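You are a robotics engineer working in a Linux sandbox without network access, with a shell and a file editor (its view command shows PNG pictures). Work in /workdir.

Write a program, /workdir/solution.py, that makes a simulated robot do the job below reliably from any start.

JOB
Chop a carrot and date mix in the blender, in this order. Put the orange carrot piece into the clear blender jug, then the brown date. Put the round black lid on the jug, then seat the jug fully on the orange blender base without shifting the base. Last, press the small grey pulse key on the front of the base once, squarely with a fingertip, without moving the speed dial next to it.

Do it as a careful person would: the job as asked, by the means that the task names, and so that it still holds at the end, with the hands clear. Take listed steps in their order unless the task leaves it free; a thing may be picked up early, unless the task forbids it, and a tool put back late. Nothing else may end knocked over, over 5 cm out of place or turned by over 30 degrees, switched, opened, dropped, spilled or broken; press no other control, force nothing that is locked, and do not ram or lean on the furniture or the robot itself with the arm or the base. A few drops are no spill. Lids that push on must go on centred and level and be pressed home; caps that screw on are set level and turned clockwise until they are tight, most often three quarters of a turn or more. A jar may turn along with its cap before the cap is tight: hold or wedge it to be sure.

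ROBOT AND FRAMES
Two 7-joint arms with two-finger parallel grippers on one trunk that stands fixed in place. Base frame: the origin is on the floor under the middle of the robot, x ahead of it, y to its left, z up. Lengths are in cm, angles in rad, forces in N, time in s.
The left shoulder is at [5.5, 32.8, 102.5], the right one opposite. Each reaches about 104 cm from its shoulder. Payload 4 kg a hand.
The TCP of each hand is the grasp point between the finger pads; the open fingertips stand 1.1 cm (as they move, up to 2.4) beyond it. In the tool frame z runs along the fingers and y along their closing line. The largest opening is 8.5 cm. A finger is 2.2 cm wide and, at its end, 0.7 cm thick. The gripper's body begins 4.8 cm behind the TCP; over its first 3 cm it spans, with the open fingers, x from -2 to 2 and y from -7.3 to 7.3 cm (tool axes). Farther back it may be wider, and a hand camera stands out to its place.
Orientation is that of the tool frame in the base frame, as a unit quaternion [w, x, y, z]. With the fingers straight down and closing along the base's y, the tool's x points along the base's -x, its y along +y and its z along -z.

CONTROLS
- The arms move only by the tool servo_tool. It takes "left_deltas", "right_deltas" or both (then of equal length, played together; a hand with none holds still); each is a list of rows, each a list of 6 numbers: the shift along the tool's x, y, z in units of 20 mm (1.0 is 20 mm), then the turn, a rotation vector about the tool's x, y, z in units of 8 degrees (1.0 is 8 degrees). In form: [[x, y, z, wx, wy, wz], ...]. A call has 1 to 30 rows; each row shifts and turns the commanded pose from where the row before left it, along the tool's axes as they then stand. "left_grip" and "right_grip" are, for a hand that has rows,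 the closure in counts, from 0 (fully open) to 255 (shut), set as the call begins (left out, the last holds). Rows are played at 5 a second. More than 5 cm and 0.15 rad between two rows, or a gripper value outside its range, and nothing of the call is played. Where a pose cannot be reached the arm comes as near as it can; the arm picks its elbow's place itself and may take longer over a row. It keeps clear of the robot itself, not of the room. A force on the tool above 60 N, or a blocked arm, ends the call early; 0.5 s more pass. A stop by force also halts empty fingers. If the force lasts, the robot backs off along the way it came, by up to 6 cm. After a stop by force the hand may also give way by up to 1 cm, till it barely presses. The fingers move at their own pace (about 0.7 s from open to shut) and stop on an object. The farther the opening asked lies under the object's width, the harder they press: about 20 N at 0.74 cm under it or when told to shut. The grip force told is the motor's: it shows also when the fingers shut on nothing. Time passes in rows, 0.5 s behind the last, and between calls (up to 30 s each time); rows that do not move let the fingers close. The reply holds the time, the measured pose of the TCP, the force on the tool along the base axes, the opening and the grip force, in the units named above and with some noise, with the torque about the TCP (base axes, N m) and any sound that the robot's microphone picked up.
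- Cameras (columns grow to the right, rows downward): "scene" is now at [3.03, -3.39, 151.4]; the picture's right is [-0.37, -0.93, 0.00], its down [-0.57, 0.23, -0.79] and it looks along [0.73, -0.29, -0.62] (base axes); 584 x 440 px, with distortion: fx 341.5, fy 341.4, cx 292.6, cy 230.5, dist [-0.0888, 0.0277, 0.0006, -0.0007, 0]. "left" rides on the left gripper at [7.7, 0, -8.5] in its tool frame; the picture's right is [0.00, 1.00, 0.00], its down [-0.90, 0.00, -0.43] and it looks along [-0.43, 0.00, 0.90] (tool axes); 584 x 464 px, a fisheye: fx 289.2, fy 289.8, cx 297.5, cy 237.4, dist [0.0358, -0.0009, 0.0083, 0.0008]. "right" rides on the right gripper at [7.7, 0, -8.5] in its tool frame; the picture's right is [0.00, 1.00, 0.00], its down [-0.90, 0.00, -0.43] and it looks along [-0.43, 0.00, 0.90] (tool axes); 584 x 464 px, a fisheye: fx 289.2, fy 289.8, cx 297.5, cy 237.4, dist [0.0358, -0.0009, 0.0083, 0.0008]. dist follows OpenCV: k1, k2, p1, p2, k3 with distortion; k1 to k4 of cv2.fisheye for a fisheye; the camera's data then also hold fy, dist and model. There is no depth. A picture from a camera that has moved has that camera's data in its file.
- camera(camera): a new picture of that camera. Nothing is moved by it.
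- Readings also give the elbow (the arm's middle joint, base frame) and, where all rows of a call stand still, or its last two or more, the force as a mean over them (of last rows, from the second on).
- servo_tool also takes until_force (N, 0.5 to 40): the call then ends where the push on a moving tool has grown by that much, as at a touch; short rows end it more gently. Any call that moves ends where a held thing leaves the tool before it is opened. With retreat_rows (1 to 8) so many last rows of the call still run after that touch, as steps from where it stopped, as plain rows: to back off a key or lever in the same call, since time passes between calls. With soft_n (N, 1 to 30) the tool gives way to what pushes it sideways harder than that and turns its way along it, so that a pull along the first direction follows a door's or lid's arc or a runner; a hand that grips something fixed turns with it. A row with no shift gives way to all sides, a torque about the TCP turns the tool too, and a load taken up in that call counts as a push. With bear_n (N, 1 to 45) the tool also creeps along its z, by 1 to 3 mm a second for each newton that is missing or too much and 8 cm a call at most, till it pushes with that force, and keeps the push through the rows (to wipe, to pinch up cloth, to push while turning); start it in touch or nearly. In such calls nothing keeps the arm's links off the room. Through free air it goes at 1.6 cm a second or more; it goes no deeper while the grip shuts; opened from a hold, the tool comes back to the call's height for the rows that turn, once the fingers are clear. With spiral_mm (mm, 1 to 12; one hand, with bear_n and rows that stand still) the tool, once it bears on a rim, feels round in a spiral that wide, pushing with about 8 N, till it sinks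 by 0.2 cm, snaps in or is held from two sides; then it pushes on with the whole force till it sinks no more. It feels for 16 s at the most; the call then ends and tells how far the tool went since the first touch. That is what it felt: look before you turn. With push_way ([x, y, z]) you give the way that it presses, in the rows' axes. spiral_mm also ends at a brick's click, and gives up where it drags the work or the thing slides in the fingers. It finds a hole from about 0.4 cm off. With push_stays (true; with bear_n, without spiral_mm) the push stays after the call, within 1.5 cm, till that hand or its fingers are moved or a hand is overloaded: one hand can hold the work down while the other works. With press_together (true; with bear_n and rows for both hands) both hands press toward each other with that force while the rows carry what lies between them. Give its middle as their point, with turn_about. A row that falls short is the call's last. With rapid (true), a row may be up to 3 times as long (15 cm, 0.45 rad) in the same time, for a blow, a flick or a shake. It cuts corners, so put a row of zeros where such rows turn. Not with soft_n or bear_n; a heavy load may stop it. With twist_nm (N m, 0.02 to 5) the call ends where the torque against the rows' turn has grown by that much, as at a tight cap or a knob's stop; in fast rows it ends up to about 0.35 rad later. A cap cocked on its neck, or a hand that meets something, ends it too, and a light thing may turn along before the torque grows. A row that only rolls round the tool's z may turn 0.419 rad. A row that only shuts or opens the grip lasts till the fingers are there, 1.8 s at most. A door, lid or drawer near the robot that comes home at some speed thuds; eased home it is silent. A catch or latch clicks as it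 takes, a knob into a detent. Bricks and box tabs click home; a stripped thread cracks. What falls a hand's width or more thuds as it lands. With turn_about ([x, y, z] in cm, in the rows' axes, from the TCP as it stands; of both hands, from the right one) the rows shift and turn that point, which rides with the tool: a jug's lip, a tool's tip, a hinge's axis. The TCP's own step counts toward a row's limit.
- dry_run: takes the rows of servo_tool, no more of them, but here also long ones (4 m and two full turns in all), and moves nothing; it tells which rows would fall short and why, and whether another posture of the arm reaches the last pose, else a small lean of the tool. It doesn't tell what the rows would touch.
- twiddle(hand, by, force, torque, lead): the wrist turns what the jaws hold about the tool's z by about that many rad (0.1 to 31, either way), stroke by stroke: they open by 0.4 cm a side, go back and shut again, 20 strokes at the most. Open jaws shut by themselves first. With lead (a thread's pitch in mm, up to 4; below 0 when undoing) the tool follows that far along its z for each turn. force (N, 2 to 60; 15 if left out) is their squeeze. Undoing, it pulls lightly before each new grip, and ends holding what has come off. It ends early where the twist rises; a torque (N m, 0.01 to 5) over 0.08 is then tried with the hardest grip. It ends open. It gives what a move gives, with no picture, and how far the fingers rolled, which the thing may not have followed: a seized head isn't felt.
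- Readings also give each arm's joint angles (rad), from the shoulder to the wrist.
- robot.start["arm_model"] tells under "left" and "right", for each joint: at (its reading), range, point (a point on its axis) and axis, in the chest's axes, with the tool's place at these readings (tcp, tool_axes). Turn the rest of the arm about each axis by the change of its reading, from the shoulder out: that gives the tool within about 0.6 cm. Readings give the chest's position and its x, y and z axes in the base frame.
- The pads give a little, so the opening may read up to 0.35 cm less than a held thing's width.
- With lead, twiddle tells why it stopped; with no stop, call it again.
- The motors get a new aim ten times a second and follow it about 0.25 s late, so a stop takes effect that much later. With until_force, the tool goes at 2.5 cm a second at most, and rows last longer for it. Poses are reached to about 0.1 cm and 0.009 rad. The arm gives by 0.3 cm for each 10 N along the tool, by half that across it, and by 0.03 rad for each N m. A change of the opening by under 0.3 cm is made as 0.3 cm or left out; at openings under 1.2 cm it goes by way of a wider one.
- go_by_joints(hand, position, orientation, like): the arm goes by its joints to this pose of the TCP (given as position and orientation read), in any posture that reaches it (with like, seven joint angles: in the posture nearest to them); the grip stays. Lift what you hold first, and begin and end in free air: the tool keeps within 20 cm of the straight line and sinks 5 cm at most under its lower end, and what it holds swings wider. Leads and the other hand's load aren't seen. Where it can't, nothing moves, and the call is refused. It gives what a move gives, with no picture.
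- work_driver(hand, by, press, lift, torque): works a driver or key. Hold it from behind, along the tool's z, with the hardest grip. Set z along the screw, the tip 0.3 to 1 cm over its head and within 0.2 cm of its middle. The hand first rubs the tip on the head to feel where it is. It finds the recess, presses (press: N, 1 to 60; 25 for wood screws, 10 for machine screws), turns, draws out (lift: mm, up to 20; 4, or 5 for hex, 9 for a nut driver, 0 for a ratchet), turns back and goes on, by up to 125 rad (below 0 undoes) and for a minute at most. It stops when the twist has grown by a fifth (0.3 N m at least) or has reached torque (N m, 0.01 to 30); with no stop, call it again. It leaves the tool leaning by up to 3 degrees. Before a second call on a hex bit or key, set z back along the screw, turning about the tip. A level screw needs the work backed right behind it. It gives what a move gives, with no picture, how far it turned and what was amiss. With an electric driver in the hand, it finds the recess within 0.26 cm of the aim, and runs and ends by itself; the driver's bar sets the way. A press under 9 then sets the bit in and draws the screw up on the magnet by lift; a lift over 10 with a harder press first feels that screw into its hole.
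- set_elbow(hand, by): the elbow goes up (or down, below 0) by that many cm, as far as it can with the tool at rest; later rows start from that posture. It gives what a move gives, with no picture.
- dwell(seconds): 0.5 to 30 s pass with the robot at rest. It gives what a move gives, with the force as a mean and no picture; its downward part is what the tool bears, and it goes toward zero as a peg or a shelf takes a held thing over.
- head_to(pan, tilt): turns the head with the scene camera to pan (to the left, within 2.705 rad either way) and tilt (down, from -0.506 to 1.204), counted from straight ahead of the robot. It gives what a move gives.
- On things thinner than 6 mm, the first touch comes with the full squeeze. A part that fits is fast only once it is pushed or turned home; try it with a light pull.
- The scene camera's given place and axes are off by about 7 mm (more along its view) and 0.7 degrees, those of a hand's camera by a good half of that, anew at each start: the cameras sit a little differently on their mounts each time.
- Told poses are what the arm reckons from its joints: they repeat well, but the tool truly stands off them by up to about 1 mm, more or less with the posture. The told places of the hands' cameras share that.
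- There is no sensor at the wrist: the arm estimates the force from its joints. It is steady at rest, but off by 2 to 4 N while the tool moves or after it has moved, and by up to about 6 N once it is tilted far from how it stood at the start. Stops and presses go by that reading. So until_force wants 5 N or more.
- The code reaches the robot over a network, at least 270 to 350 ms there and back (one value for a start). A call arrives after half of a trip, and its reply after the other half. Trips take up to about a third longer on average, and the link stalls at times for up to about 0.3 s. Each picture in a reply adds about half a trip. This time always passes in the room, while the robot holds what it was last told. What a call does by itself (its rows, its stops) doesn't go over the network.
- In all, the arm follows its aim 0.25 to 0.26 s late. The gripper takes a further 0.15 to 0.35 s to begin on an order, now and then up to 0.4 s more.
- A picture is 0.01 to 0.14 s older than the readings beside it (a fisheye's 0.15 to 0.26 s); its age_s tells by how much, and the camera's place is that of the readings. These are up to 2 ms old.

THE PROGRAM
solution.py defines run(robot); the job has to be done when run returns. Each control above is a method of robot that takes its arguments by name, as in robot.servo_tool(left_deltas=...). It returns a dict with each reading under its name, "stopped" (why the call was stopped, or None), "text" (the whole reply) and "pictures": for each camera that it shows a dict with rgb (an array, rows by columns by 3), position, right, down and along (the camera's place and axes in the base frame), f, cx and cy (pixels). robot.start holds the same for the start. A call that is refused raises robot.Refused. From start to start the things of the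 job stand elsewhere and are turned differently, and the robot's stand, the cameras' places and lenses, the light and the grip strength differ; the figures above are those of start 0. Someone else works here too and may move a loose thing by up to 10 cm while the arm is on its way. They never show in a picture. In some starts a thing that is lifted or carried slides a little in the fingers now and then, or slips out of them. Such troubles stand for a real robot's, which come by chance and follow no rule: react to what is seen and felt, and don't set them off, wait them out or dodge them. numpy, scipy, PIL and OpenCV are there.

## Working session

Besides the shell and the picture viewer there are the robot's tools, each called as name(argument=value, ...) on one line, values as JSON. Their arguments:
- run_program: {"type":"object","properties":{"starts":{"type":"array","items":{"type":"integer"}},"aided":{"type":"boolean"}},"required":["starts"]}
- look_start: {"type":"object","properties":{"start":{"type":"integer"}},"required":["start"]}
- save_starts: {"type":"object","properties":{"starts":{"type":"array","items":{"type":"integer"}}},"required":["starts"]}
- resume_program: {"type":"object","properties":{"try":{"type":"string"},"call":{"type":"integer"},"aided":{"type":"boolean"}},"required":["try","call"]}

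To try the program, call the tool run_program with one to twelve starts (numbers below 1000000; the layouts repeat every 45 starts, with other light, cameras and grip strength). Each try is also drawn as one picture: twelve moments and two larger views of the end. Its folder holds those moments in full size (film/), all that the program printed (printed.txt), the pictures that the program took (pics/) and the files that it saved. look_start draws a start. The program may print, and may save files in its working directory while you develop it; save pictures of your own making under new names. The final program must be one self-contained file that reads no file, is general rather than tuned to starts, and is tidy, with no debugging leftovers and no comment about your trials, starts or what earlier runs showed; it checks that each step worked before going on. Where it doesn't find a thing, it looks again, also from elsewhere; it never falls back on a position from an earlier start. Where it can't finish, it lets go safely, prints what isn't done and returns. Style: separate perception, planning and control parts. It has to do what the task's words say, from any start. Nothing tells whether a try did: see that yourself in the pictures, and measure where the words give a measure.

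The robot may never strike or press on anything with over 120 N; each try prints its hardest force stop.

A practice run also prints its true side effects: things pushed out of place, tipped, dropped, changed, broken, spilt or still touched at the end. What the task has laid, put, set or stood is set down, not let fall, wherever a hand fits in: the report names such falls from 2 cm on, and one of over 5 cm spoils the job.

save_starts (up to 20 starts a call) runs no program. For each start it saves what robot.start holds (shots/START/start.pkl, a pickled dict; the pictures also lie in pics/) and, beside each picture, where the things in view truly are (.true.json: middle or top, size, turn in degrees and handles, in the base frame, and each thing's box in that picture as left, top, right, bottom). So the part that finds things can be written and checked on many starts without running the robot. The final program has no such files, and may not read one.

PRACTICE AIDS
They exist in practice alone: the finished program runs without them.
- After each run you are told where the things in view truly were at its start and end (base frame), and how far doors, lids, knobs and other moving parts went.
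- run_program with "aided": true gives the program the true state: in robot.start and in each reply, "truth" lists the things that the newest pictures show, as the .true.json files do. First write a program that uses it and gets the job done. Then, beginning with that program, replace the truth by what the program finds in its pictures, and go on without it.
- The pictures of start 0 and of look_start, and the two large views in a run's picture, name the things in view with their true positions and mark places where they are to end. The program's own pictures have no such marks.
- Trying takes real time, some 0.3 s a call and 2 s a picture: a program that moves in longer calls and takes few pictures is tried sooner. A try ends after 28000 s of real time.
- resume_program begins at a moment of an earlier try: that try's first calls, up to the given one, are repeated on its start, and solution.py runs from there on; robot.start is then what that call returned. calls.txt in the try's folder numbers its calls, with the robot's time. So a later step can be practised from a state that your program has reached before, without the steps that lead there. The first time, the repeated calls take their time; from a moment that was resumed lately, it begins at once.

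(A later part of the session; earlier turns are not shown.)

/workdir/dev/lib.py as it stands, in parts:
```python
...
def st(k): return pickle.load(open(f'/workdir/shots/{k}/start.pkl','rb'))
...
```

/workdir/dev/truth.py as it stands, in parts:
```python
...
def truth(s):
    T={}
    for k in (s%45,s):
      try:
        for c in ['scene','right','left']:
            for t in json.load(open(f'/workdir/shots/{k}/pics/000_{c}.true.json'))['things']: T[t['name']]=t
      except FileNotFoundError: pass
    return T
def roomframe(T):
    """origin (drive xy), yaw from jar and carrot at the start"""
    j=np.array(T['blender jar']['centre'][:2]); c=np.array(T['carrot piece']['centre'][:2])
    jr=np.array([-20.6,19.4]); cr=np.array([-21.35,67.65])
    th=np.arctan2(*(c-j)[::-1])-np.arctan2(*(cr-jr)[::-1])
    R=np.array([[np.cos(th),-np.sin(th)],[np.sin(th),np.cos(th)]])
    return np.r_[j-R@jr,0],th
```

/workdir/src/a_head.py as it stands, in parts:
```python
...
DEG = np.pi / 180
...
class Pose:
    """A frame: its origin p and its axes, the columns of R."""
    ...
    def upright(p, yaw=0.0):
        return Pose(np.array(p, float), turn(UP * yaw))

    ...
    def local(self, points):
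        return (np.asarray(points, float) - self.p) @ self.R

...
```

```bash
cd /workdir && cat dev/ctl0.py dev/e7.py dev/e8.py dev/mk.sh dev/lg.sh dev/t5.py dev/t6.py dev/truth.py dev/sheet.py
```

```text
import pickle
np.set_printoptions(precision=2, suppress=True, linewidth=170)
class B:
    def __init__(s,robot):
        s.r=robot; s.last=dict(robot.start); s.T={}; s.note(robot.start); s.shots=[]
        s.ch={h:Chain(ARM,h) for h in('left','right')}
    def note(s,rep):
        s.last.update(rep); s.fresh={}
        for t in rep.get('truth') or []: s.T[t['name']]=t; s.fresh[t['name']]=t
        return rep
    def pose(s,h):
        w,x,y,z=s.last[h+'_orientation']; return Pose(np.array(s.last[h+'_position']),Rotation.from_quat([x,y,z,w]).as_matrix())
    def q(s,h): return np.array(s.last[h+'_joint angles'])
    def show(s,h,tag=''):
        L=s.last; extra=[l for l in L['text'].split('\n') if not l.startswith(('left_','right_','chest','head','time','left joints','right joints'))]
        print(tag,'t',L['time'],'p',s.F.local(L[h+'_position']),'F',L[h+'_ft_force'],'T',L[h+'_ft_torque'],'w',L[h+'_gripper_width'],L[h+'_grasp_force'],*[e[:110] for e in extra],'STOP '+L['stopped'][:60] if L['stopped'] and not extra else '')
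    def move(s,h,P,step=2.5,rstep=.1,grip=None,still=0,**kw):
        a=s.pose(h); rows=[]
        for T in (P if isinstance(P,list) else [P]):
            for b in a.steps_to(T,step,rstep):
                d=a.inverse()@b; rows.append(np.r_[d.p/2,turn_vector(d.R)/DEG/8].tolist()); a=b
        rows+=[[0]*6]*still
        if grip is not None: kw[h+'_grip']=grip
        for i in range(0,len(rows),30):
            rep=s.note(s.r.servo_tool(**{h+'_deltas':rows[i:i+30]},**kw))
            if rep['stopped']: break
        s.show(h,f'move err {norm(s.pose(h).p-a.p):.2f} {s.pose(h).angle_to(a):.3f}'); return rep
    def grip(s,h,g=None,n=5,**kw):
        if g is not None: kw[h+'_grip']=g
        rep=s.note(s.r.servo_tool(**{h+'_deltas':[[0]*6]*n},**kw)); s.show(h,f'still {kw}'); return rep
    def joints(s,h,q,depth=0):
        P=s.ch[h].pose(q); x,y,z,w=Rotation.from_matrix(P.R).as_quat(); q0=s.q(h); t0=s.last['time']
        try: rep=s.note(s.r.go_by_joints(hand=h,position=P.p.tolist(),orientation=[w,x,y,z],like=q.tolist()))
        except s.r.Refused as e: print('REFUSED',q0,q,e); return depth<3 and s.joints(h,(q+q0)/2,depth+1) and s.joints(h,q,depth+1)
        s.show(h,f'joints dq {np.abs(q-q0).max():.2f} dt {s.last["time"]-t0:.1f} err {np.abs(s.q(h)-q).max():.3f}'); return rep
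    def planner(s,h,opening=8.5,load=None,**kw):
        o='left' if h=='right' else 'right'
        return ArmPlanner(s.ch[h],room_obs(s.F,**kw)+arm_obstacles(s.ch[o],s.q(o)),opening,load)
    def goto(s,h,options,opening=8.5,load=None,**kw):
        for op in s.planner(h,opening,**kw).rank(options,s.q(h))[:3]:
            r=s.planner(h,opening,load=load,jug=kw.get("jug",True)).route(s.q(h),op.posture)
            if r is None: print('no route'); continue
            print('goto',op.posture,'cost %.2f clr %.1f'%(op.cost,op.clearance),'z',s.F.R.T@op.poses[0].R[:,2])
            if all(s.joints(h,q) for q in r): return op
        raise RuntimeError('no way')
    def pic(s,c,tag='',*names):
        rep=s.note(s.r.camera(camera=c)); s.shots.append(dict(tag=tag,cam=c,pic=rep['pictures'][c],state={k:v for k,v in s.last.items() if k not in('pictures',)},T=dict(s.T)))
        print('pic',len(s.shots)-1,c,tag,*[{k:(s.F.local(v) if k in('centre','top','handles') else v) for k,v in s.fresh[n].items() if k not in('box','size','moves','shut_open')} for n in names if n in s.fresh]); pickle.dump(s.shots,open('shots.pkl','wb')); return rep
def run(robot):
    b=B(robot); F=b.F=Pose.upright([79.2,-56.4,0],2.9*DEG); h='right'
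    b.note(robot.dwell(seconds=0.5))
    TP=lambda p,y,pt,r=0: F@tool_pose(p,y*DEG,pt*DEG,r*DEG)
    def J():
        t=b.T['blender jar']; y=(t['yaw']+90)*DEG; return Pose.upright(np.r_[t['centre'][:2],84.9]-2.3*heading(y),y)
    N=('blender jar','blender lid','blender beater')
    r=b.move(h,b.pose(h).shifted(UP*6))
    b.goto('left',[Option([TP((-18,62,122),y,pt)]) for y in(-70,-80) for pt in(10,5)])
    b.pic('scene','',*N); b.pic('left','',*N)
    hook=tool_pose((8.2,0.8,15.7),85*DEG,-4*DEG,98*DEG); j=J(); g=j@hook
    ops=[]
    for dy in (0,10,-10):
        s=Pose.upright(F.at([0,0,101.5]),j.yaw+dy*DEG); mid=Pose.upright(F.at([-14,8,106]),j.yaw)
        ops.append(Option([g.back(9).shifted(UP*12),g.back(7),g,g.shifted(UP*21),mid@hook,s.shifted(UP*4.5)@hook,s@hook,(s@hook).back(9)],abs(dy)*.01))
    op=b.goto(h,ops,3,jug=False); P=op.poses
    b.move(h,P[1],grip=200,still=3); b.pic(h,'',*N); b.move(h,g,.5,still=3); b.pic(h,'',*N); b.grip(h,0,6); b.pic(h,'',*N)
    for dz in (1,2,5):
        b.move(h,g.shifted(UP*dz),.5,still=3); b.pic(h,'',*N)
    b.pic('left','',*N)
    b.move(h,P[3:6],2,still=3); b.pic(h,'',*N); b.pic('left','',*N); b.pic('scene','',*N)
    c=F.local(b.T['blender beater']['centre']); print('foot',c)
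    S=b.pose(h).shifted(F.R@(np.array([0,0,101.5+3.1])-c))
    b.move(h,S.shifted(UP*2.5),1,still=3); b.pic(h,'',*N); b.pic('left')
    for dz in (1,0.3,-.2,-.6):
        b.move(h,S.shifted(UP*dz),.3,still=3); b.pic(h,'',*N)
    b.grip(h,200); b.move(h,b.pose(h).back(9),1,still=2); b.move(h,S.back(9),1,still=2); b.pic(h,'',*N); b.pic('left','',*N)
    b.move(h,S.back(18),2,still=2); b.pic(h)
    ops=[Option([TP((-22,-4,99),y,pt,r),TP((-18,-4,96.4+2.4*np.sin(pt*DEG)),y,pt,r),TP((-13,-4,96.4+2.4*np.sin(pt*DEG)),y,pt,r)],(np.hypot(y,pt)/15)**2) for y in(0,-5,-10,-15) for pt in (0,5,10,15) for r in (0,90,-90)]
    op=b.goto(h,ops,0,jug=False,base=False); b.pic(h)
    R=op.poses[0].R; K=Pose(F.at([-10.9,-4,96.4])-2.4*R[:,2],R); ax=F.R[:,0]
    b.move(h,K.shifted(-4*ax),grip=255,still=4); b.pic(h); b.move(h,K.shifted(-1*ax),1,still=3); b.pic(h)
    print([n for n in b.fresh])
    for d in (-.4,-.2,0,.15,.3,.45,.6,.8,-1):
        b.move(h,K.shifted(d*ax),.2,still=2); print([(t['name'],{k:v for k,v in t.items() if k not in('box','size','name','foot_top_z','shut_open','moves')}) for t in b.pic(h)['truth'] if 'key' in t['name'] or 'beater' in t['name']])
    b.move(h,op.poses[0])
    print(' '*2500)
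def run(robot):
    b=B(robot); F=b.F=Pose.upright([79.2,-56.4,0],2.9*DEG); h='right'
    b.note(robot.dwell(seconds=0.5))
    TP=lambda p,y,pt,r=0: F@tool_pose(p,y*DEG,pt*DEG,r*DEG)
    ops=[Option([TP((-22,-2,103),y,pt,r),TP((-18,-4,96.4+2.4*np.sin(pt*DEG)),y,pt,r),TP((-13,-4,96.4+2.4*np.sin(pt*DEG)),y,pt,r)],(np.hypot(y,pt)/15)**2) for y in(0,-5,-10,-15) for pt in (0,5,10,15) for r in (0,90,-90)]
    op=b.goto(h,ops,0,jug=False,base=False); b.pic(h)
    R=op.poses[0].R; K=Pose(F.at([-10.9,-4,96.4])-2.4*R[:,2],R); ax=F.R[:,0]; print(F.R.T@R)
    b.move(h,K.shifted(-4*ax),grip=255,still=4); b.pic(h); b.move(h,K.shifted(-1*ax),1,still=3); b.pic(h)
    print([b.fresh[n] for n in b.fresh if 'key' in n or 'dial' in n])
    for d in (-.3,0,.15,.3,.45,.6,.8,-1):
        b.move(h,K.shifted(d*ax),.2,still=2); print([(t['name'][-5:],t.get('now'),t['centre']) for t in b.pic(h)['truth'] if 'key' in t['name'] or 'beater' in t['name'] or t['name']=='blender'])
    b.move(h,op.poses[0])
    print(' '*2500)
cd /workdir/dev; cat ../src/a_head.py ../src/c_plan.py room0.py arm0.py ctl0.py $1 > ../solution.py
d=$(ls -d /workdir/runs/* | tail -1); echo $d; sed "s/array//g; s/.name.: //g; s/.foot_top_z.//; s/.blender jar., .centre.//" $d/printed.txt | cut -c1-${2:-190} | grep -v "${1:-^joints}"
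from lib import *
import time
def balls(s):
    out=[]
    for h in('left','right'):
        ch=Chain(s,h); q=np.array(s[h+'_joint angles']); J=ch.forward(q)[2][0]
        b=hand_balls(s[h+'_gripper_width']); b[:,:3]=tp(s,h).at(b[:,:3]); out+=[b,[np.r_[J[a]+t*(J[c]-J[a]),r] for a,c,t,r in ArmPlanner.LINKS]]
    return np.vstack(out)
tm={}
for k in STARTS[int(sys.argv[1])::2]:
    s=st(k); T=truth(k); o,th=roomframe(T); F=Pose.upright(o+UP*84.9,th); bl=balls(s)
    for c,p in s['pictures'].items():
        E=Pose(np.zeros(3))
        if c!='scene':
            m=tp(s,c).inverse()@told_camera(p); M=find_mount_error([View(p,m)],m); E=M.pose
            if M.support<.5: print(k,c,'mount',round(M.support,2),E.p)
        v=View(p,told_camera(p)@E,white_of(p),bl); P=Patch(F.at([-10,45,0]),48,Box(F,(-28,-5,-5),(10,92,30)))
        for name,f in(('blender drive',lambda:find_base(v,85)),('blender jar',lambda:find_jug(v,P,False)),('blender lid',lambda:find_lid(v,P)),('carrot piece',lambda:find_carrot(v,P)),('date',lambda:find_date(v,P))):
            t=time.time(); m=f(); tm[name]=max(tm.get(name,0),time.time()-t); G=TP_(T,name) if name in T else F
            print('R',json.dumps([k,c,name,bool(v.sees(G.p+UP*(11 if 'drive' in name else 1)))]+([] if m is None else [float(m.support),int(m.seen),*(m.pose.p-G.p),float(wrap(m.pose.yaw-G.yaw)/DEG),*F.local(m.pose.p)[:2]])))
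print(tm)
import json,numpy as np
np.set_printoptions(precision=2,suppress=True,linewidth=170)
L=open('o0.txt').read().split('\n')+open('o1.txt').read().split('\n')
print('\n'.join(l for l in L if l and l[0]!='R'))
R=[json.loads(l[2:]) for l in L if l[:1]=='R']
for name in sorted({r[2] for r in R}):
  for sc in(True,False):
    A=[r for r in R if r[2]==name and (r[1]=='scene')==sc]; Fd=[r for r in A if len(r)>4]; ok=[r for r in Fd if np.hypot(r[6],r[7])<(5 if sc else 2)]
    X=np.array([r[4:] for r in ok]).reshape(-1,8)
    if name in('date','carrot piece'): X[:,5]=(X[:,5]+45)%180-45
    print(name,'scene' if sc else 'hand','visible',sum(r[3] for r in A),'ok',len(ok),*(['support',np.percentile(X[:,0],[0,10,50]),'mean',X[:,2:6].mean(0),'std',X[:,2:6].std(0)] if ok else []))
    print('   false',[(r[0],r[1][0],round(r[4],2),round(r[10]),round(r[11])) for r in Fd if r not in ok][:14],'missed',[(r[0],r[1][0]) for r in A if r[3] and len(r)==4][:14])
import json,pickle,numpy as np
def truth(s):
    T={}
    for k in (s%45,s):
      try:
        for c in ['scene','right','left']:
            for t in json.load(open(f'/workdir/shots/{k}/pics/000_{c}.true.json'))['things']: T[t['name']]=t
      except FileNotFoundError: pass
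    return T
def roomframe(T):
    """origin (drive xy), yaw from jar and carrot at the start"""
    j=np.array(T['blender jar']['centre'][:2]); c=np.array(T['carrot piece']['centre'][:2])
    jr=np.array([-20.6,19.4]); cr=np.array([-21.35,67.65])
    th=np.arctan2(*(c-j)[::-1])-np.arctan2(*(cr-jr)[::-1])
    R=np.array([[np.cos(th),-np.sin(th)],[np.sin(th),np.cos(th)]])
    return np.r_[j-R@jr,0],th
import sys,pickle,numpy as np
from PIL import Image, ImageDraw
def sheet(ims,out,cols=3,scale=1):
    w=max(i.shape[1] for i in ims); h=max(i.shape[0] for i in ims)
    W=Image.new('RGB',(w*min(cols,len(ims)),h*((len(ims)+cols-1)//cols)))
    for k,i in enumerate(ims): W.paste(Image.fromarray(i),(w*(k%cols),h*(k//cols)))
    if scale!=1: W=W.resize((int(W.width*scale),int(W.height*scale)),Image.BICUBIC)
    W.save(out)
def gam(a,g=0.7): return (255*(a/255.)**g).astype(np.uint8)
if __name__=='__main__':
    S=pickle.load(open(sys.argv[1]+'/shots.pkl','rb'))
    idx=[int(x) for x in sys.argv[2].split(',')]
    sheet([gam(S[i]['pic']['rgb']) for i in idx],'/workdir/pics/s.png',int(sys.argv[3]) if len(sys.argv)>3 else 3,float(sys.argv[4]) if len(sys.argv)>4 else 1)
```

View /workdir/start0/pics/000_scene.png

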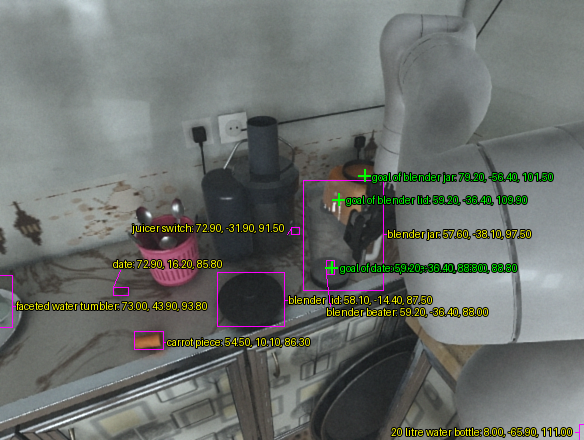

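```bash
cd /workdir && cat > /tmp/a.py <<'E'
import sys; sys.path.insert(0,'/workdir/dev')
from lib import *
for k in range(45):
    s=st(k); T=truth(k)
    try: o,th=roomframe(k)
    except Exception as e: print(k,'noframe',e); continue
    F=Pose.upright([o[0],o[1],0],th*DEG if abs(th)>3.2 else th)
    print(k,round(float(th),1),F.local([0,0,0])[:2].round(0),'L',np.round(s['left_position'][:2]),'R',np.round(s['right_position'][:2]),np.round(s['head pan, tilt'],2), list(T.keys()) if k<2 else '')
E
cat dev/truth.py; python /tmp/a.py 2>&1 | tail -50
```

```text
import json,pickle,numpy as np
def truth(s):
    T={}
    for k in (s%45,s):
      try:
        for c in ['scene','right','left']:
            for t in json.load(open(f'/workdir/shots/{k}/pics/000_{c}.true.json'))['things']: T[t['name']]=t
      except FileNotFoundError: pass
    return T
def roomframe(T):
    """origin (drive xy), yaw from jar and carrot at the start"""
    j=np.array(T['blender jar']['centre'][:2]); c=np.array(T['carrot piece']['centre'][:2])
    jr=np.array([-20.6,19.4]); cr=np.array([-21.35,67.65])
    th=np.arctan2(*(c-j)[::-1])-np.arctan2(*(cr-jr)[::-1])
    R=np.array([[np.cos(th),-np.sin(th)],[np.sin(th),np.cos(th)]])
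    return np.r_[j-R@jr,0],th
0 noframe 'int' object is not subscriptable
1 noframe 'int' object is not subscriptable
2 noframe 'int' object is not subscriptable
3 noframe 'int' object is not subscriptable
4 noframe 'int' object is not subscriptable
5 noframe 'int' object is not subscriptable
6 noframe 'int' object is not subscriptable
7 noframe 'int' object is not subscriptable
8 noframe 'int' object is not subscriptable
9 noframe 'int' object is not subscriptable
10 noframe 'int' object is not subscriptable
11 noframe 'int' object is not subscriptable
12 noframe 'int' object is not subscriptable
13 noframe 'int' object is not subscriptable
14 noframe 'int' object is not subscriptable
15 noframe 'int' object is not subscriptable
16 noframe 'int' object is not subscriptable
17 noframe 'int' object is not subscriptable
18 noframe 'int' object is not subscriptable
19 noframe 'int' object is not subscriptable
20 noframe 'int' object is not subscriptable
21 noframe 'int' object is not subscriptable
22 noframe 'int' object is not subscriptable
23 noframe 'int' object is not subscriptable
24 noframe 'int' object is not subscriptable
25 noframe 'int' object is not subscriptable
26 noframe 'int' object is not subscriptable
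27 noframe 'int' object is not subscriptable
28 noframe 'int' object is not subscriptable
29 noframe 'int' object is not subscriptable
30 noframe 'int' object is not subscriptable
31 noframe 'int' object is not subscriptable
32 noframe 'int' object is not subscriptable
33 noframe 'int' object is not subscriptable
34 noframe 'int' object is not subscriptable
35 noframe 'int' object is not subscriptable
36 noframe 'int' object is not subscriptable
37 noframe 'int' object is not subscriptable
38 noframe 'int' object is not subscriptable
39 noframe 'int' object is not subscriptable
40 noframe 'int' object is not subscriptable
41 noframe 'int' object is not subscriptable
42 noframe 'int' object is not subscriptable
43 noframe 'int' object is not subscriptable
44 noframe 'int' object is not subscriptable
```

```bash
cd /workdir && cat > /tmp/a.py <<'E'
import sys; sys.path.insert(0,'/workdir/dev')
from lib import *
for k in range(45):
    s=st(k); T=truth(k)
    o,th=roomframe(T)
    F=Pose.upright(o,th)
    L=lambda n: F.local(T[n]['centre'])[:2].round(0) if n in T else None
    print(k,round(float(th/DEG)),F.local([0,0,0])[:2].round(0),'L',np.round(s['left_position'][:2]),'R',np.round(s['right_position'][:2]),np.round(s['head pan, tilt'],2),'date',L('date'),round(T['date']['yaw']-th/DEG) if 'date' in T else '','lid',L('blender lid'))
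s=st(0); print(s.keys()); print(s['text'][:1500]); print(s['arm_model']['right'])
print({k:(v if k!='rgb' else v.shape) for k,v in s['pictures']['right'].items()})
E
python /tmp/a.py 2>&1 | tail -90
```

```text
0 3 [-76.  60.] L [37. 34.] R [ 37. -33.] [-0.37  0.66] date [-3. 73.] 71 lid [-19.  43.]
1 -5 [-82.  63.] L [37. 34.] R [ 37. -34.] [-0.37  0.67] date [-17.  78.] 163 lid [-21.  50.]
2 48 [-79.  55.] L [37. 34.] R [ 62. -19.] [0.53 0.7 ] date [-15.  55.] -202 lid [-19.  43.]
3 -4 [-80.  63.] L [37. 34.] R [ 50. -34.] [-0.39  0.75] date [-25.  79.] 24 lid [-19.  43.]
4 7 [-81.  66.] L [37. 33.] R [ 37. -34.] [-0.46  0.72] date [-10.  69.] -165 lid [-19.  43.]
5 -1 [-78.  60.] L [37. 34.] R [ 37. -34.] [-0.28  0.59] date [-11.  69.] 3 lid [-19.  43.]
6 47 [-79.  58.] L [37. 34.] R [ 36. -26.] [0.44 0.75] date [-18.  74.] 20 lid [-19.  43.]
7 2 [-80.  61.] L [37. 34.] R [ 37. -34.] [-0.36  0.66] date [-13.  61.] 131 lid [-19.  43.]
8 6 [-78.  61.] L [37. 34.] R [ 37. -34.] [-0.27  0.57] date [-13.  61.] -61 lid [-19.  43.]
9 1 [-77.  67.] L [37. 34.] R [ 37. -34.] [-0.27  0.64] date [-14.  66.] -74 lid [-19.  43.]
10 1 [-81.  62.] L [37. 34.] R [ 37. -34.] [-0.42  0.78] date [-11.  72.] -72 lid [-19.  43.]
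11 -5 [-82.  60.] L [37. 34.] R [ 37. -33.] [-0.42  0.75] date [-26.  57.] -61 lid [-19.  43.]
12 1 [-77.  63.] L [37. 34.] R [ 37. -34.] [-0.43  0.66] date [-25.  56.] -108 lid [-19.  43.]
13 2 [-80.  66.] L [37. 34.] R [ 37. -34.] [-0.44  0.7 ] date [-16.  74.] 56 lid [-19.  43.]
14 6 [-81.  62.] L [37. 33.] R [ 37. -34.] [-0.19  0.6 ] date [-15.  78.] 93 lid [-22.  43.]
15 40 [-78.  59.] L [37. 34.] R [ 49. -23.] [0.34 0.67] date [-13.  55.] -144 lid [-19.  43.]
16 -6 [-83.  63.] L [37. 33.] R [ 37. -34.] [-0.55  0.59] date [-21.  61.] -171 lid [-19.  43.]
17 -3 [-78.  60.] L [37. 34.] R [ 50. -34.] [-0.63  0.86] date [-24.  56.] -6 lid [-19.  43.]
18 2 [-78.  62.] L [37. 34.] R [ 37. -34.] [-0.31  0.7 ] date [-15.  63.] -71 lid [-21.  46.]
19 -2 [-78.  60.] L [37. 34.] R [ 50. -34.] [-0.4   0.68] date [-11.  64.] 40 lid [-21.  45.]
20 6 [-77.  60.] L [37. 34.] R [ 37. -34.] [-0.18  0.73] date [-14.  60.] -146 lid [-19.  43.]
21 0 [-76.  65.] L [37. 34.] R [ 37. -34.] [-0.54  0.65] date [-8. 72.] 57 lid [-19.  43.]
22 0 [-78.  61.] L [37. 34.] R [ 37. -34.] [-0.31  0.8 ] date [-22.  61.] 63 lid [-19.  43.]
23 -3 [-81.  65.] L [37. 34.] R [ 37. -34.] [-0.56  0.72] date [-17.  75.] 156 lid [-21.  44.]
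24 2 [-82.  66.] L [37. 34.] R [ 50. -34.] [-0.42  0.6 ] date [-23.  76.] 83 lid [-19.  43.]
25 4 [-81.  66.] L [37. 34.] R [ 50. -34.] [-0.53  0.76] date [-20.  60.] 75 lid [-21.  45.]
26 -41 [-85.  63.] L [37. 34.] R [ 50. -34.] [-1.11  0.63] date [-12.  67.] -95 lid [-19.  43.]
27 42 [-77.  59.] L [50. 34.] R [ 48. -23.] [0.41 0.63] date [-13.  65.] -202 lid [-19.  43.]
28 -4 [-78.  62.] L [37. 34.] R [ 37. -33.] [-0.51  0.63] date [-12.  71.] 119 lid [-19.  43.]
29 5 [-80.  62.] L [37. 34.] R [ 37. -34.] [-0.33  0.57] date [-22.  77.] -137 lid [-19.  43.]
30 1 [-84.  61.] L [37. 33.] R [ 37. -34.] [-0.38  0.72] date [-26.  59.] 51 lid [-19.  43.]
31 7 [-80.  62.] L [37. 34.] R [ 37. -34.] [-0.35  0.59] date [-11.  69.] 73 lid [-19.  43.]
32 47 [-82.  58.] L [37. 34.] R [ 36. -26.] [0.38 0.71] date [-13.  69.] -210 lid [-19.  43.]
33 7 [-84.  62.] L [37. 34.] R [ 37. -34.] [-0.21  0.68] date [-15.  63.] 3 lid [-19.  43.]
34 -5 [-82.  62.] L [37. 34.] R [ 50. -34.] [-0.6   0.74] date [-20.  60.] -47 lid [-19.  43.]
35 52 [-77.  58.] L [37. 34.] R [ 36. -26.] [0.57 0.67] date [-17.  73.] -182 lid [-19.  43.]
36 49 [-80.  58.] L [37. 34.] R [ 36. -26.] [0.46 0.8 ] date [-24.  79.] -153 lid [-19.  43.]
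37 0 [-77.  61.] L [37. 34.] R [ 37. -34.] [-0.53  0.72] date [-14.  62.] 110 lid [-21.  46.]
38 -3 [-79.  68.] L [37. 34.] R [ 37. -33.] [-0.48  0.77] date [-23.  75.] 55 lid [-19.  43.]
39 4 [-82.  63.] L [37. 34.] R [ 37. -34.] [-0.46  0.64] date [-14.  63.] 101 lid [-19.  43.]
40 -3 [-80.  64.] L [37. 34.] R [ 37. -34.] [-0.29  0.68] date [-20.  78.] 103 lid [-22.  53.]
41 -6 [-81.  62.] L [37. 33.] R [ 37. -34.] [-0.39  0.58] date [-11.  74.] -77 lid [-19.  43.]
42 -42 [-84.  60.] L [37. 34.] R [ 37. -34.] [-1.08  0.77] date [-16.  55.] -51 lid [-21.  43.]
43 2 [-82.  60.] L [37. 34.] R [ 37. -34.] [-0.2   0.63] date [-2. 71.] 158 lid [-19.  43.]
44 3 [-84.  61.] L [37. 34.] R [ 37. -34.] [-0.36  0.57] date [-13.  63.] 173 lid [-19.  43.]
dict_keys(['stopped', 'text', 'time', 'left_position', 'left_orientation', 'left_ft_force', 'left_ft_torque', 'left_gripper_width', 'left_grasp_force', 'left_joint angles', 'left_elbow', 'right_position', 'right_orientation', 'right_ft_force', 'right_ft_torque', 'right_gripper_width', 'right_grasp_force', 'right_joint angles', 'right_elbow', 'chest position', 'chest axes', 'head pan, tilt', 'pictures', 'arm_model'])
time: 0.0
left_position: [37.39, 33.51, 112.97]
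left_orientation: [0.001, 0.001, 1.0, 0.0]
left_ft_force: [0.0, 0.0, 0.0]
left_ft_torque: [0.0, 0.0, 0.0]
left_gripper_width: 8.51
left_grasp_force: 0.0
left_joint angles: [-1.913, -0.38, -1.335, 1.567, -0.372, 1.66, -2.58]
left_elbow: [10.5, 17.38, 141.3]
right_position: [37.39, -33.49, 112.94]
right_orientation: [0.001, -0.001, 1.0, 0.001]
right_ft_force: [0.0, 0.0, 0.0]
right_ft_torque: [0.0, 0.0, 0.0]
right_gripper_width: 8.51
right_grasp_force: 0.0
right_joint angles: [-1.908, -0.37, -1.344, 1.567, -0.363, 1.653, -2.594]
right_elbow: [10.19, -17.8, 141.49]
chest position: [0.02, 0.02, 102.47]
chest axes: [[1.0, 0.0, 0.0], [0.0, 1.0, 0.0], [0.0, 0.0, 1.0]]
head pan, tilt: [-0.374, 0.663]
{'at': [-1.90712, -0.36966, -1.3446, 1.56818, -0.36285, 1.65352, -2.59304], 'range': [[-3.05433, 3.05433], [-2.19911, 2.19911], [-3.05433, 3.05433], [0.03491, 2.53073], [-3.05433, 3.05433], [-2.04204, 2.04204], [-3.05433, 3.05433]], 'point': [[6.0, -33.0, -12.84], [5.49, -32.82, 0.0], [7.4, -25.44, 19.62], [10.23, -17.77, 39.01], [28.3, -28.07, 40.53], [37.33, -33.54, 41.41], [37.36, -33.51, 24.67]], 'axis': [[0.0, 0.0, 1.0], [0.944, -0.3301, 0.0], [-0.1192, -0.341, -0.9325], [0.5117, 0.7838, -0.352], [-0.8512, 0.5182, -0.0835], [0.5199, 0.8542, 0.0017], [-0.0017, -0.001, 1.0]], 'slides': [False, False, False, False, False, False, False], 'tcp': [37.39, -33.49, 10.46], 'tool_axes': [[-1.0, -0.0018, -0.0017], [-0.0018, 1.0, 0.001], [0.0017, 0.001, -1.0]]}
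{'position': array([ 29.67, -33.56, 121.43]), 'right': array([-0.,  1.,  0.]), 'down': array([0.9 , 0.  , 0.43]), 'along': array([ 0.43,  0.  , -0.9 ]), 'f': 289.2, 'cx': 297.5, 'cy': 237.4, 'fy': 289.8, 'dist': array([ 0.04, -0.  ,  0.01,  0.  ]), 'model': 'fisheye', 'age_s': 0.193, 'rgb': (464, 584, 3)}
```

```bash
cd /workdir && ls runs/015_start0 runs/015_start0/film; ls runs; python - <<'E'
import json
for c in ['scene','right']:
    for t in json.load(open(f'/workdir/shots/0/pics/000_{c}.true.json'))['things']: print({k:v for k,v in t.items() if k!='box'})
E
```

```text
runs/015_start0:
calls.txt
film
film.png
pics
printed.txt
shots.pkl
solution.py

runs/015_start0/film:
00_102s.png
01_110s.png
02_110s.png
03_119s.png
04_126s.png
05_135s.png
06_135s.png
07_146s.png
08_147s.png
09_155s.png
10_164s.png
11_172s.png
002_start1
005_start0
006_start0
007_start0
008_start0
009_start0
010_start0
011_start0
012_start0
013_start0
014_start0
015_start0
016_start0
{'name': 'carrot piece', 'centre': [54.5, 10.1, 86.3], 'size': [3.0, 3.0, 5.5], 'yaw': -177.0, 'tilt': 92, 'foot_top_z': [84.5, 88.1]}
{'name': 'blender jar', 'centre': [57.6, -38.1, 97.5], 'size': [15.0, 18.8, 25.0], 'yaw': 138.0, 'tilt': 0, 'foot_top_z': [84.9, 110.0], 'handles': [[52.0, -44.2, 100.7]]}
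{'name': 'date', 'centre': [72.9, 16.2, 85.8], 'size': [3.8, 1.9, 1.8], 'yaw': 74.0, 'tilt': 12, 'foot_top_z': [84.7, 87.0]}
{'name': 'blender lid', 'centre': [58.1, -14.4, 87.5], 'size': [16.0, 16.0, 5.2], 'yaw': -177.0, 'tilt': 0, 'foot_top_z': [84.9, 90.1], 'handles': [[58.1, -14.4, 89.1]]}
{'name': 'blender jar mouth', 'top': [59.2, -36.4, 109.9], 'size': [14.0, 14.0], 'yaw': 138.0}
{'name': 'blender drive', 'top': [79.2, -56.4, 101.5], 'size': [11.6, 11.6], 'yaw': -87.0}
{'name': 'blender beater', 'centre': [59.2, -36.4, 88.0], 'moves': 'turns', 'axis': [0.0, 0.0, 1.0], 'pivot': [59.2, -36.4, 87.9], 'now': -0.0, 'shut_open': [0.0, 360.0]}
{'name': 'faceted water tumbler', 'centre': [64.2, 48.7, 93.8], 'size': [7.0, 7.0, 11.0], 'yaw': -177.0, 'tilt': 180, 'foot_top_z': [88.3, 99.3]}
{'name': 'faceted water tumbler', 'centre': [73.0, 43.9, 93.8], 'size': [7.0, 7.0, 11.0], 'yaw': -177.0, 'tilt': 180, 'foot_top_z': [88.3, 99.3]}
{'name': 'juicer switch', 'centre': [72.9, -31.9, 91.5], 'handles': [[72.5, -32.2, 91.2]], 'moves': 'turns', 'axis': [-0.58, 0.81, 0.0], 'pivot': [73.9, -31.2, 91.9], 'now': -0.0, 'shut_open': [0.0, 44.0]}
{'name': 'faceted water tumbler', 'centre': [65.9, 58.5, 93.8], 'size': [7.0, 7.0, 11.0], 'yaw': -177.0, 'tilt': 180, 'foot_top_z': [88.3, 99.3]}
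{'name': '10 litre water bottle', 'centre': [29.6, -75.9, 108.0], 'size': [18.4, 18.4, 40.0], 'yaw': -177.0, 'tilt': 0, 'foot_top_z': [88.0, 128.0]}
{'name': '20 litre water bottle', 'centre': [8.0, -65.9, 111.0], 'size': [25.6, 25.6, 46.0], 'yaw': -177.0, 'tilt': 0, 'foot_top_z': [88.0, 134.0]}
{'name': 'carrot piece', 'centre': [54.5, 10.1, 86.3], 'size': [3.0, 3.0, 5.5], 'yaw': -177.0, 'tilt': 92, 'foot_top_z': [84.5, 88.1]}
{'name': 'blender jar', 'centre': [57.6, -38.1, 97.5], 'size': [15.0, 18.8, 25.0], 'yaw': 138.0, 'tilt': 0, 'foot_top_z': [84.9, 110.0], 'handles': [[52.0, -44.2, 100.7]]}
{'name': 'date', 'centre': [72.9, 16.2, 85.8], 'size': [3.8, 1.9, 1.8], 'yaw': 74.0, 'tilt': 12, 'foot_top_z': [84.7, 87.0]}
{'name': 'blender lid', 'centre': [58.1, -14.4, 87.5], 'size': [16.0, 16.0, 5.2], 'yaw': -177.0, 'tilt': 0, 'foot_top_z': [84.9, 90.1], 'handles': [[58.1, -14.4, 89.1]]}
{'name': 'blender jar mouth', 'top': [59.2, -36.4, 109.9], 'size': [14.0, 14.0], 'yaw': 138.0}
{'name': 'blender drive', 'top': [79.2, -56.4, 101.5], 'size': [11.6, 11.6], 'yaw': -87.0}
{'name': 'blender beater', 'centre': [59.2, -36.4, 88.0], 'moves': 'turns', 'axis': [0.0, 0.0, 1.0], 'pivot': [59.2, -36.4, 87.9], 'now': -0.0, 'shut_open': [0.0, 360.0]}
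{'name': 'faceted water tumbler', 'centre': [64.2, 48.7, 93.8], 'size': [7.0, 7.0, 11.0], 'yaw': -177.0, 'tilt': 180, 'foot_top_z': [88.3, 99.3]}
{'name': 'faceted water tumbler', 'centre': [73.0, 43.9, 93.8], 'size': [7.0, 7.0, 11.0], 'yaw': -177.0, 'tilt': 180, 'foot_top_z': [88.3, 99.3]}
{'name': 'juicer switch', 'centre': [72.9, -31.9, 91.5], 'handles': [[72.5, -32.2, 91.2]], 'moves': 'turns', 'axis': [-0.58, 0.81, 0.0], 'pivot': [73.9, -31.2, 91.9], 'now': -0.0, 'shut_open': [0.0, 44.0]}
{'name': 'faceted water tumbler', 'centre': [65.9, 58.5, 93.8], 'size': [7.0, 7.0, 11.0], 'yaw': -177.0, 'tilt': 180, 'foot_top_z': [88.3, 99.3]}
{'name': '10 litre water bottle', 'centre': [29.6, -75.9, 108.0], 'size': [18.4, 18.4, 40.0], 'yaw': -177.0, 'tilt': 0, 'foot_top_z': [88.0, 128.0]}
{'name': '20 litre water bottle', 'centre': [8.0, -65.9, 111.0], 'size': [25.6, 25.6, 46.0], 'yaw': -177.0, 'tilt': 0, 'foot_top_z': [88.0, 134.0]}
```

View /workdir/runs/015_start0/film.png

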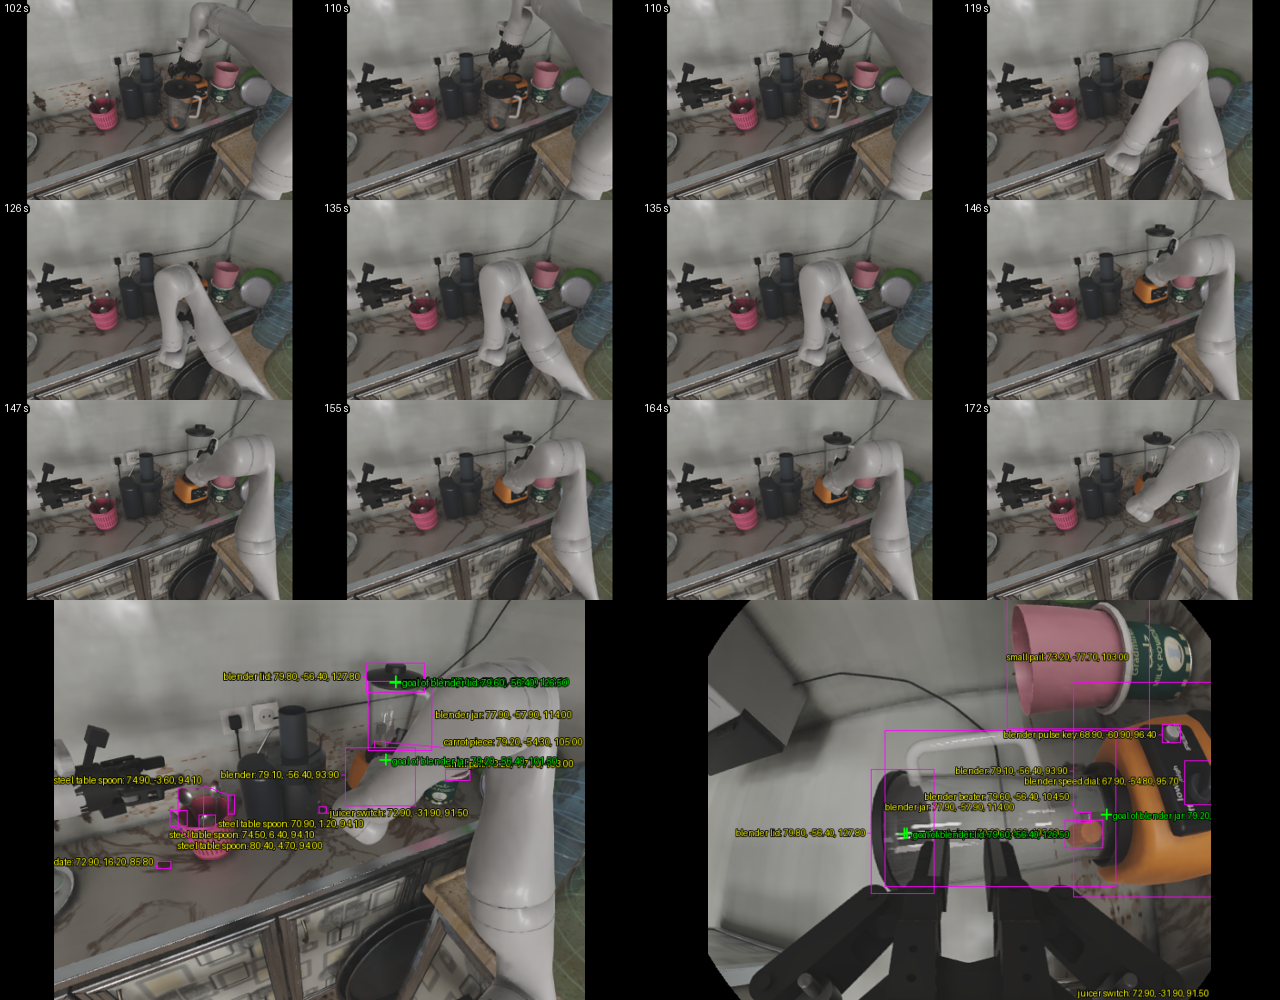

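```bash
cd /workdir && sed "s/array//g; s/.name.: //g; s/.foot_top_z.//; s/.blender jar., .centre.//" runs/015_start0/printed.txt | cut -c1-170 | grep -v "^joints" | head -50
```

```text
move err 0.07 0.003 t 106.0 p [-18.75  20.99 123.32] F [1.2, -2.0, 0.7] T [0.24, 0.25, 0.16] w 7.52 0.1 
goto [-0.76  1.15 -1.89  1.74  0.94  0.4   0.15] cost 0.16 clr 14.6 z [ 0.34 -0.93 -0.17]
pic 0 scene  {: ([-20.55,  19.36,  97.5 ]), 'yaw': 138.0, 'tilt': 0, : [84.9, 110.0], 'handles': ([[-26.45,  13.56, 100.7 ]])} {'blender lid', 'centre': ([-18.86,  20.98,
pic 1 left  {: ([-20.55,  19.36,  97.5 ]), 'yaw': 138.0, 'tilt': 0, : [84.9, 110.0], 'handles': ([[-26.45,  13.56, 100.7 ]])} {'blender lid', 'centre': ([-18.86,  20.98, 
goto [ 0.44  0.51 -0.38  2.36  1.62  1.82  1.74] cost 0.98 clr 6.9 z [ 0.64 -0.76  0.07]
move err 0.10 0.004 t 121.3 p [-28.72  19.95 100.17] F [1.2, -1.7, 1.4] T [0.42, 0.13, 0.15] w 1.88 0.1 
pic 2 right  {: ([-20.55,  19.36,  97.5 ]), 'yaw': 138.0, 'tilt': 0, : [84.9, 110.0], 'handles': ([[-26.45,  13.56, 100.7 ]])} {'blender lid', 'centre': ([-18.86,  20.98,
move err 0.08 0.007 t 126.3 p [-24.09  14.67 100.64] F [-0.6, -3.8, 2.1] T [0.45, 0.21, 0.49] w 1.84 0.0 
pic 3 right  {: ([-20.55,  19.36,  97.5 ]), 'yaw': 138.0, 'tilt': 0, : [84.9, 110.0], 'handles': ([[-26.45,  13.56, 100.7 ]])} {'blender lid', 'centre': ([-18.86,  20.98,
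still {'right_grip': 0} t 129.8 p [-24.1   14.56 100.83] F [0.8, -3.7, 6.2] T [0.44, 0.24, 0.28] w 8.36 0.0 
pic 4 right  {: ([-20.65,  19.37,  97.5 ]), 'yaw': 137.0, 'tilt': 0, : [84.9, 110.0], 'handles': ([[-26.65,  13.57, 100.7 ]])} {'blender lid', 'centre': ([-18.87,  20.88,
move err 0.28 0.008 t 132.2 p [-24.16  14.71 101.34] F [-0.7, -3.2, -3.2] T [0.25, 0.17, 0.35] w 8.57 0.2 
pic 5 right  {: ([-20.56,  19.06,  97.6 ]), 'yaw': 132.0, 'tilt': 1, : [84.8, 110.5], 'handles': ([[-26.94,  13.78, 101.  ]])} {'blender lid', 'centre': ([-18.38,  20.56,
move err 0.05 0.007 t 134.8 p [-24.19  14.6  102.59] F [1.5, -2.6, -4.0] T [0.12, 0.45, -0.05] w 8.57 0.0 
pic 6 right  {: ([-20.58,  18.67,  98.7 ]), 'yaw': 129.0, 'tilt': 3, : [85.7, 111.8], 'handles': ([[-27.14,  13.79, 102.3 ]])} {'blender lid', 'centre': ([-17.91,  19.93,
move err 0.08 0.004 t 138.3 p [-24.17  14.58 105.53] F [-1.7, -3.3, -6.5] T [-0.08, 0.29, 0.42] w 8.57 0.1 
pic 7 right  {: ([-20.48,  18.76, 101.7 ]), 'yaw': 129.0, 'tilt': 3, : [88.7, 114.8], 'handles': ([[-27.14,  13.79, 105.2 ]])} {'blender lid', 'centre': ([-17.92,  19.83,
pic 8 left  {: ([-20.48,  18.76, 101.7 ]), 'yaw': 129.0, 'tilt': 3, : [88.7, 114.8], 'handles': ([[-27.14,  13.79, 105.2 ]])} {'blender lid', 'centre': ([-17.92,  19.83, 
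move err 0.24 0.004 t 145.9 p [ -5.33  -6.59 121.67] F [-0.1, -3.9, -4.5] T [0.08, 0.41, 0.34] w 8.57 0.1 
pic 9 right  {: ([ -1.62,  -2.42, 117.9 ]), 'yaw': 129.0, 'tilt': 3, : [104.8, 130.9], 'handles': ([[ -8.28,  -7.39, 121.3 ]])} {'blender lid', 'centre': ([  0.93,  -1.35
pic 10 left  {: ([ -1.62,  -2.42, 117.9 ]), 'yaw': 129.0, 'tilt': 3, : [104.8, 130.9], 'handles': ([[ -8.28,  -7.39, 121.3 ]])} {'blender lid', 'centre': ([  0.93,  -1.35
pic 11 scene  {: ([ -1.62,  -2.42, 117.9 ]), 'yaw': 129.0, 'tilt': 3, : [104.8, 130.9], 'handles': ([[ -8.28,  -7.39, 121.3 ]])} {'blender lid', 'centre': ([  0.93,  -1.3
foot [ -0.25  -0.99 108.3 ]
move err 0.04 0.000 t 149.3 p [ -5.1   -5.58 120.44] F [0.8, -3.8, -3.9] T [0.22, 0.36, 0.27] w 8.57 0.0 
pic 12 right  {: ([ -1.47,  -1.43, 116.6 ]), 'yaw': 129.0, 'tilt': 3, : [103.6, 129.7], 'handles': ([[ -8.03,  -6.4 , 120.1 ]])} {'blender lid', 'centre': ([  1.18,  -0.3
pic 13 left 
move err 0.09 0.000 t 152.8 p [ -4.99  -5.59 118.99] F [1.3, -4.4, -4.6] T [0.08, 0.33, 0.32] w 8.57 0.1 
pic 14 right  {: ([ -1.37,  -1.43, 115.2 ]), 'yaw': 129.0, 'tilt': 3, : [102.1, 128.2], 'handles': ([[ -7.93,  -6.41, 118.6 ]])} {'blender lid', 'centre': ([  1.28,  -0.3
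move err 0.07 0.000 t 155.4 p [ -5.15  -5.62 118.28] F [-0.6, -3.8, -5.8] T [0.03, 0.26, 0.48] w 8.61 0.1 
pic 15 right  {: ([ -1.48,  -1.53, 114.5 ]), 'yaw': 129.0, 'tilt': 3, : [101.4, 127.5], 'handles': ([[ -8.03,  -6.4 , 117.9 ]])} {'blender lid', 'centre': ([  1.08,  -0.3
move err 0.21 0.008 t 157.8 p [ -5.07  -5.61 117.98] F [-2.0, -3.8, -0.5] T [0.16, 0.16, 0.5] w 8.51 0.0 
pic 16 right  {: ([ -1.38,  -1.53, 114.2 ]), 'yaw': 129.0, 'tilt': 2, : [101.3, 127.1], 'handles': ([[ -7.94,  -6.51, 117.6 ]])} {'blender lid', 'centre': ([  1.08,  -0.4
move err 0.09 0.006 t 160.4 p [ -5.04  -5.54 117.32] F [0.4, -3.4, 2.2] T [0.36, 0.02, 0.25] w 8.51 0.2 
pic 17 right  {: ([ -1.37,  -1.43, 114.  ]), 'yaw': 131.0, 'tilt': 0, : [101.4, 126.5], 'handles': ([[ -7.84,  -6.61, 117.2 ]])} {'blender lid', 'centre': ([  0.6 ,  -0.0
still {'right_grip': 200} t 163.8 p [ -5.06  -5.56 117.31] F [0.5, -3.2, 2.3] T [0.38, 0.03, 0.25] w 1.88 0.1 
move err 0.06 0.000 t 166.9 p [-10.87   1.34 116.71] F [0.6, -3.0, -0.8] T [0.11, -0.21, 0.16] w 1.88 0.2 
move err 0.06 0.005 t 168.4 p [-10.86   1.22 117.41] F [0.7, -3.2, 0.5] T [0.29, 0.03, 0.19] w 1.88 0.2 
pic 18 right  {: ([ -1.37,  -1.43, 114.  ]), 'yaw': 131.0, 'tilt': 0, : [101.4, 126.5], 'handles': ([[ -7.84,  -6.61, 117.2 ]])} {'blender lid', 'centre': ([  0.6 ,  -0.0
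pic 19 left  {: ([ -1.37,  -1.43, 114.  ]), 'yaw': 131.0, 'tilt': 0, : [101.4, 126.5], 'handles': ([[ -7.84,  -6.61, 117.2 ]])} {'blender lid', 'centre': ([  0.6 ,  -0.03
move err 0.06 0.009 t 171.7 p [-16.6    8.19 116.75] F [0.7, -2.7, 2.5] T [0.6, 0.15, 0.19] w 1.88 0.0 
pic 20 right 
no route
no route
no route
Traceback (most recent call last):
  File "solution.py", line 444, in run
```

```bash
cd /workdir/dev && python sheet.py ../runs/015_start0 2,3,7,9,12,17 3 0.85; sed "s/array//g" ../runs/016_start0/printed.txt | cut -c1-200 | grep -v "^joints" | grep -v "^pic" | tail -22
```

```text
 [ 0.    1.   -0.09]]
move err 0.13 0.005 t 187.4 p [-17.26  -3.26  96.61] F [1.2, -2.3, 0.2] T [0.24, 0.2, 0.15] w 0.0 15.8 
move err 0.03 0.006 t 190.2 p [-14.2   -3.41  96.63] F [-0.8, -2.6, 1.0] T [0.16, 0.18, 0.32] w 0.0 16.0 
[{'name': 'blender pulse key', 'centre': [68.9, -60.9, 96.4], 'handles': [[68.5, -61.0, 96.4]], 'moves': 'slides', 'axis': [1.0, 0.05, 0.0], 'now': -0.0, 'shut_open': [0.0, 0.4]}, {'name': 'blender sp
move err 0.04 0.002 t 192.9 p [-13.5   -3.41  96.58] F [0.0, -3.0, 1.4] T [0.19, 0.33, 0.36] w 0.0 16.5 
[('e key', -0.0, [68.9, -60.9, 96.4]), ('ender', None, [79.1, -56.4, 93.9]), ('eater', 33.4, [79.6, -56.4, 104.5])]
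move err 0.07 0.002 t 195.1 p [-13.27  -3.38  96.58] F [-1.0, -3.6, 1.1] T [0.16, 0.28, 0.4] w 0.0 15.9 
[('e key', 0.14, [69.0, -60.9, 96.4]), ('ender', None, [79.1, -56.4, 93.9]), ('eater', 33.4, [79.6, -56.4, 104.5])]
move err 0.05 0.002 t 197.3 p [-13.1   -3.37  96.58] F [-1.5, -3.5, 0.2] T [0.05, 0.15, 0.39] w 0.0 16.3 heard: click 
[('e key', 0.3, [69.2, -60.9, 96.4]), ('ender', None, [79.1, -56.4, 93.9]), ('eater', 82.5, [79.6, -56.4, 104.5])]
move err 0.06 0.009 t 199.4 p [-12.97  -3.37  96.63] F [-3.7, -2.3, 0.0] T [0.01, 0.16, 0.27] w 0.0 16.1 
[('e key', 0.4, [69.3, -60.9, 96.4]), ('ender', None, [79.1, -56.4, 93.9]), ('eater', 82.6, [79.6, -56.4, 104.5])]
move err 0.21 0.003 t 201.7 p [-12.97  -3.35  96.61] F [-6.1, -2.2, 1.5] T [0.1, 0.32, 0.37] w 0.0 10.1 
[('e key', 0.4, [69.3, -60.9, 96.4]), ('ender', None, [79.1, -56.4, 93.9]), ('eater', 82.7, [79.6, -56.4, 104.5])]
move err 0.15 0.007 t 203.9 p [-12.75  -3.43  96.65] F [-10.1, -0.9, 1.9] T [0.13, 0.24, 0.14] w 0.0 9.7 
[('e key', 0.4, [69.5, -61.1, 96.4]), ('ender', None, [79.2, -56.5, 93.9]), ('eater', 82.9, [79.8, -56.4, 104.5])]
move err 0.19 0.009 t 206.2 p [-12.48  -3.52  96.71] F [-13.1, -2.5, 4.4] T [0.2, 0.39, 0.3] w 0.0 10.0 
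[('e key', 0.4, [69.7, -61.2, 96.4]), ('ender', None, [79.4, -56.5, 93.9]), ('eater', 83.0, [79.9, -56.4, 104.5])]
move err 0.66 0.004 t 209.8 p [-13.6   -3.19  96.44] F [1.9, -3.1, 0.3] T [0.23, 0.13, 0.19] w 0.0 16.2 
[('e key', -0.0, [69.3, -61.2, 96.4]), ('ender', None, [79.4, -56.5, 93.9]), ('eater', 78.7, [79.9, -56.4, 104.5])]
move err 0.10 0.008 t 212.3 p [-22.09  -2.02 103.04] F [0.6, -2.4, -0.6] T [0.15, 0.14, 0.22] w 0.0 15.9 
                                                                                                                                                                                                        
```

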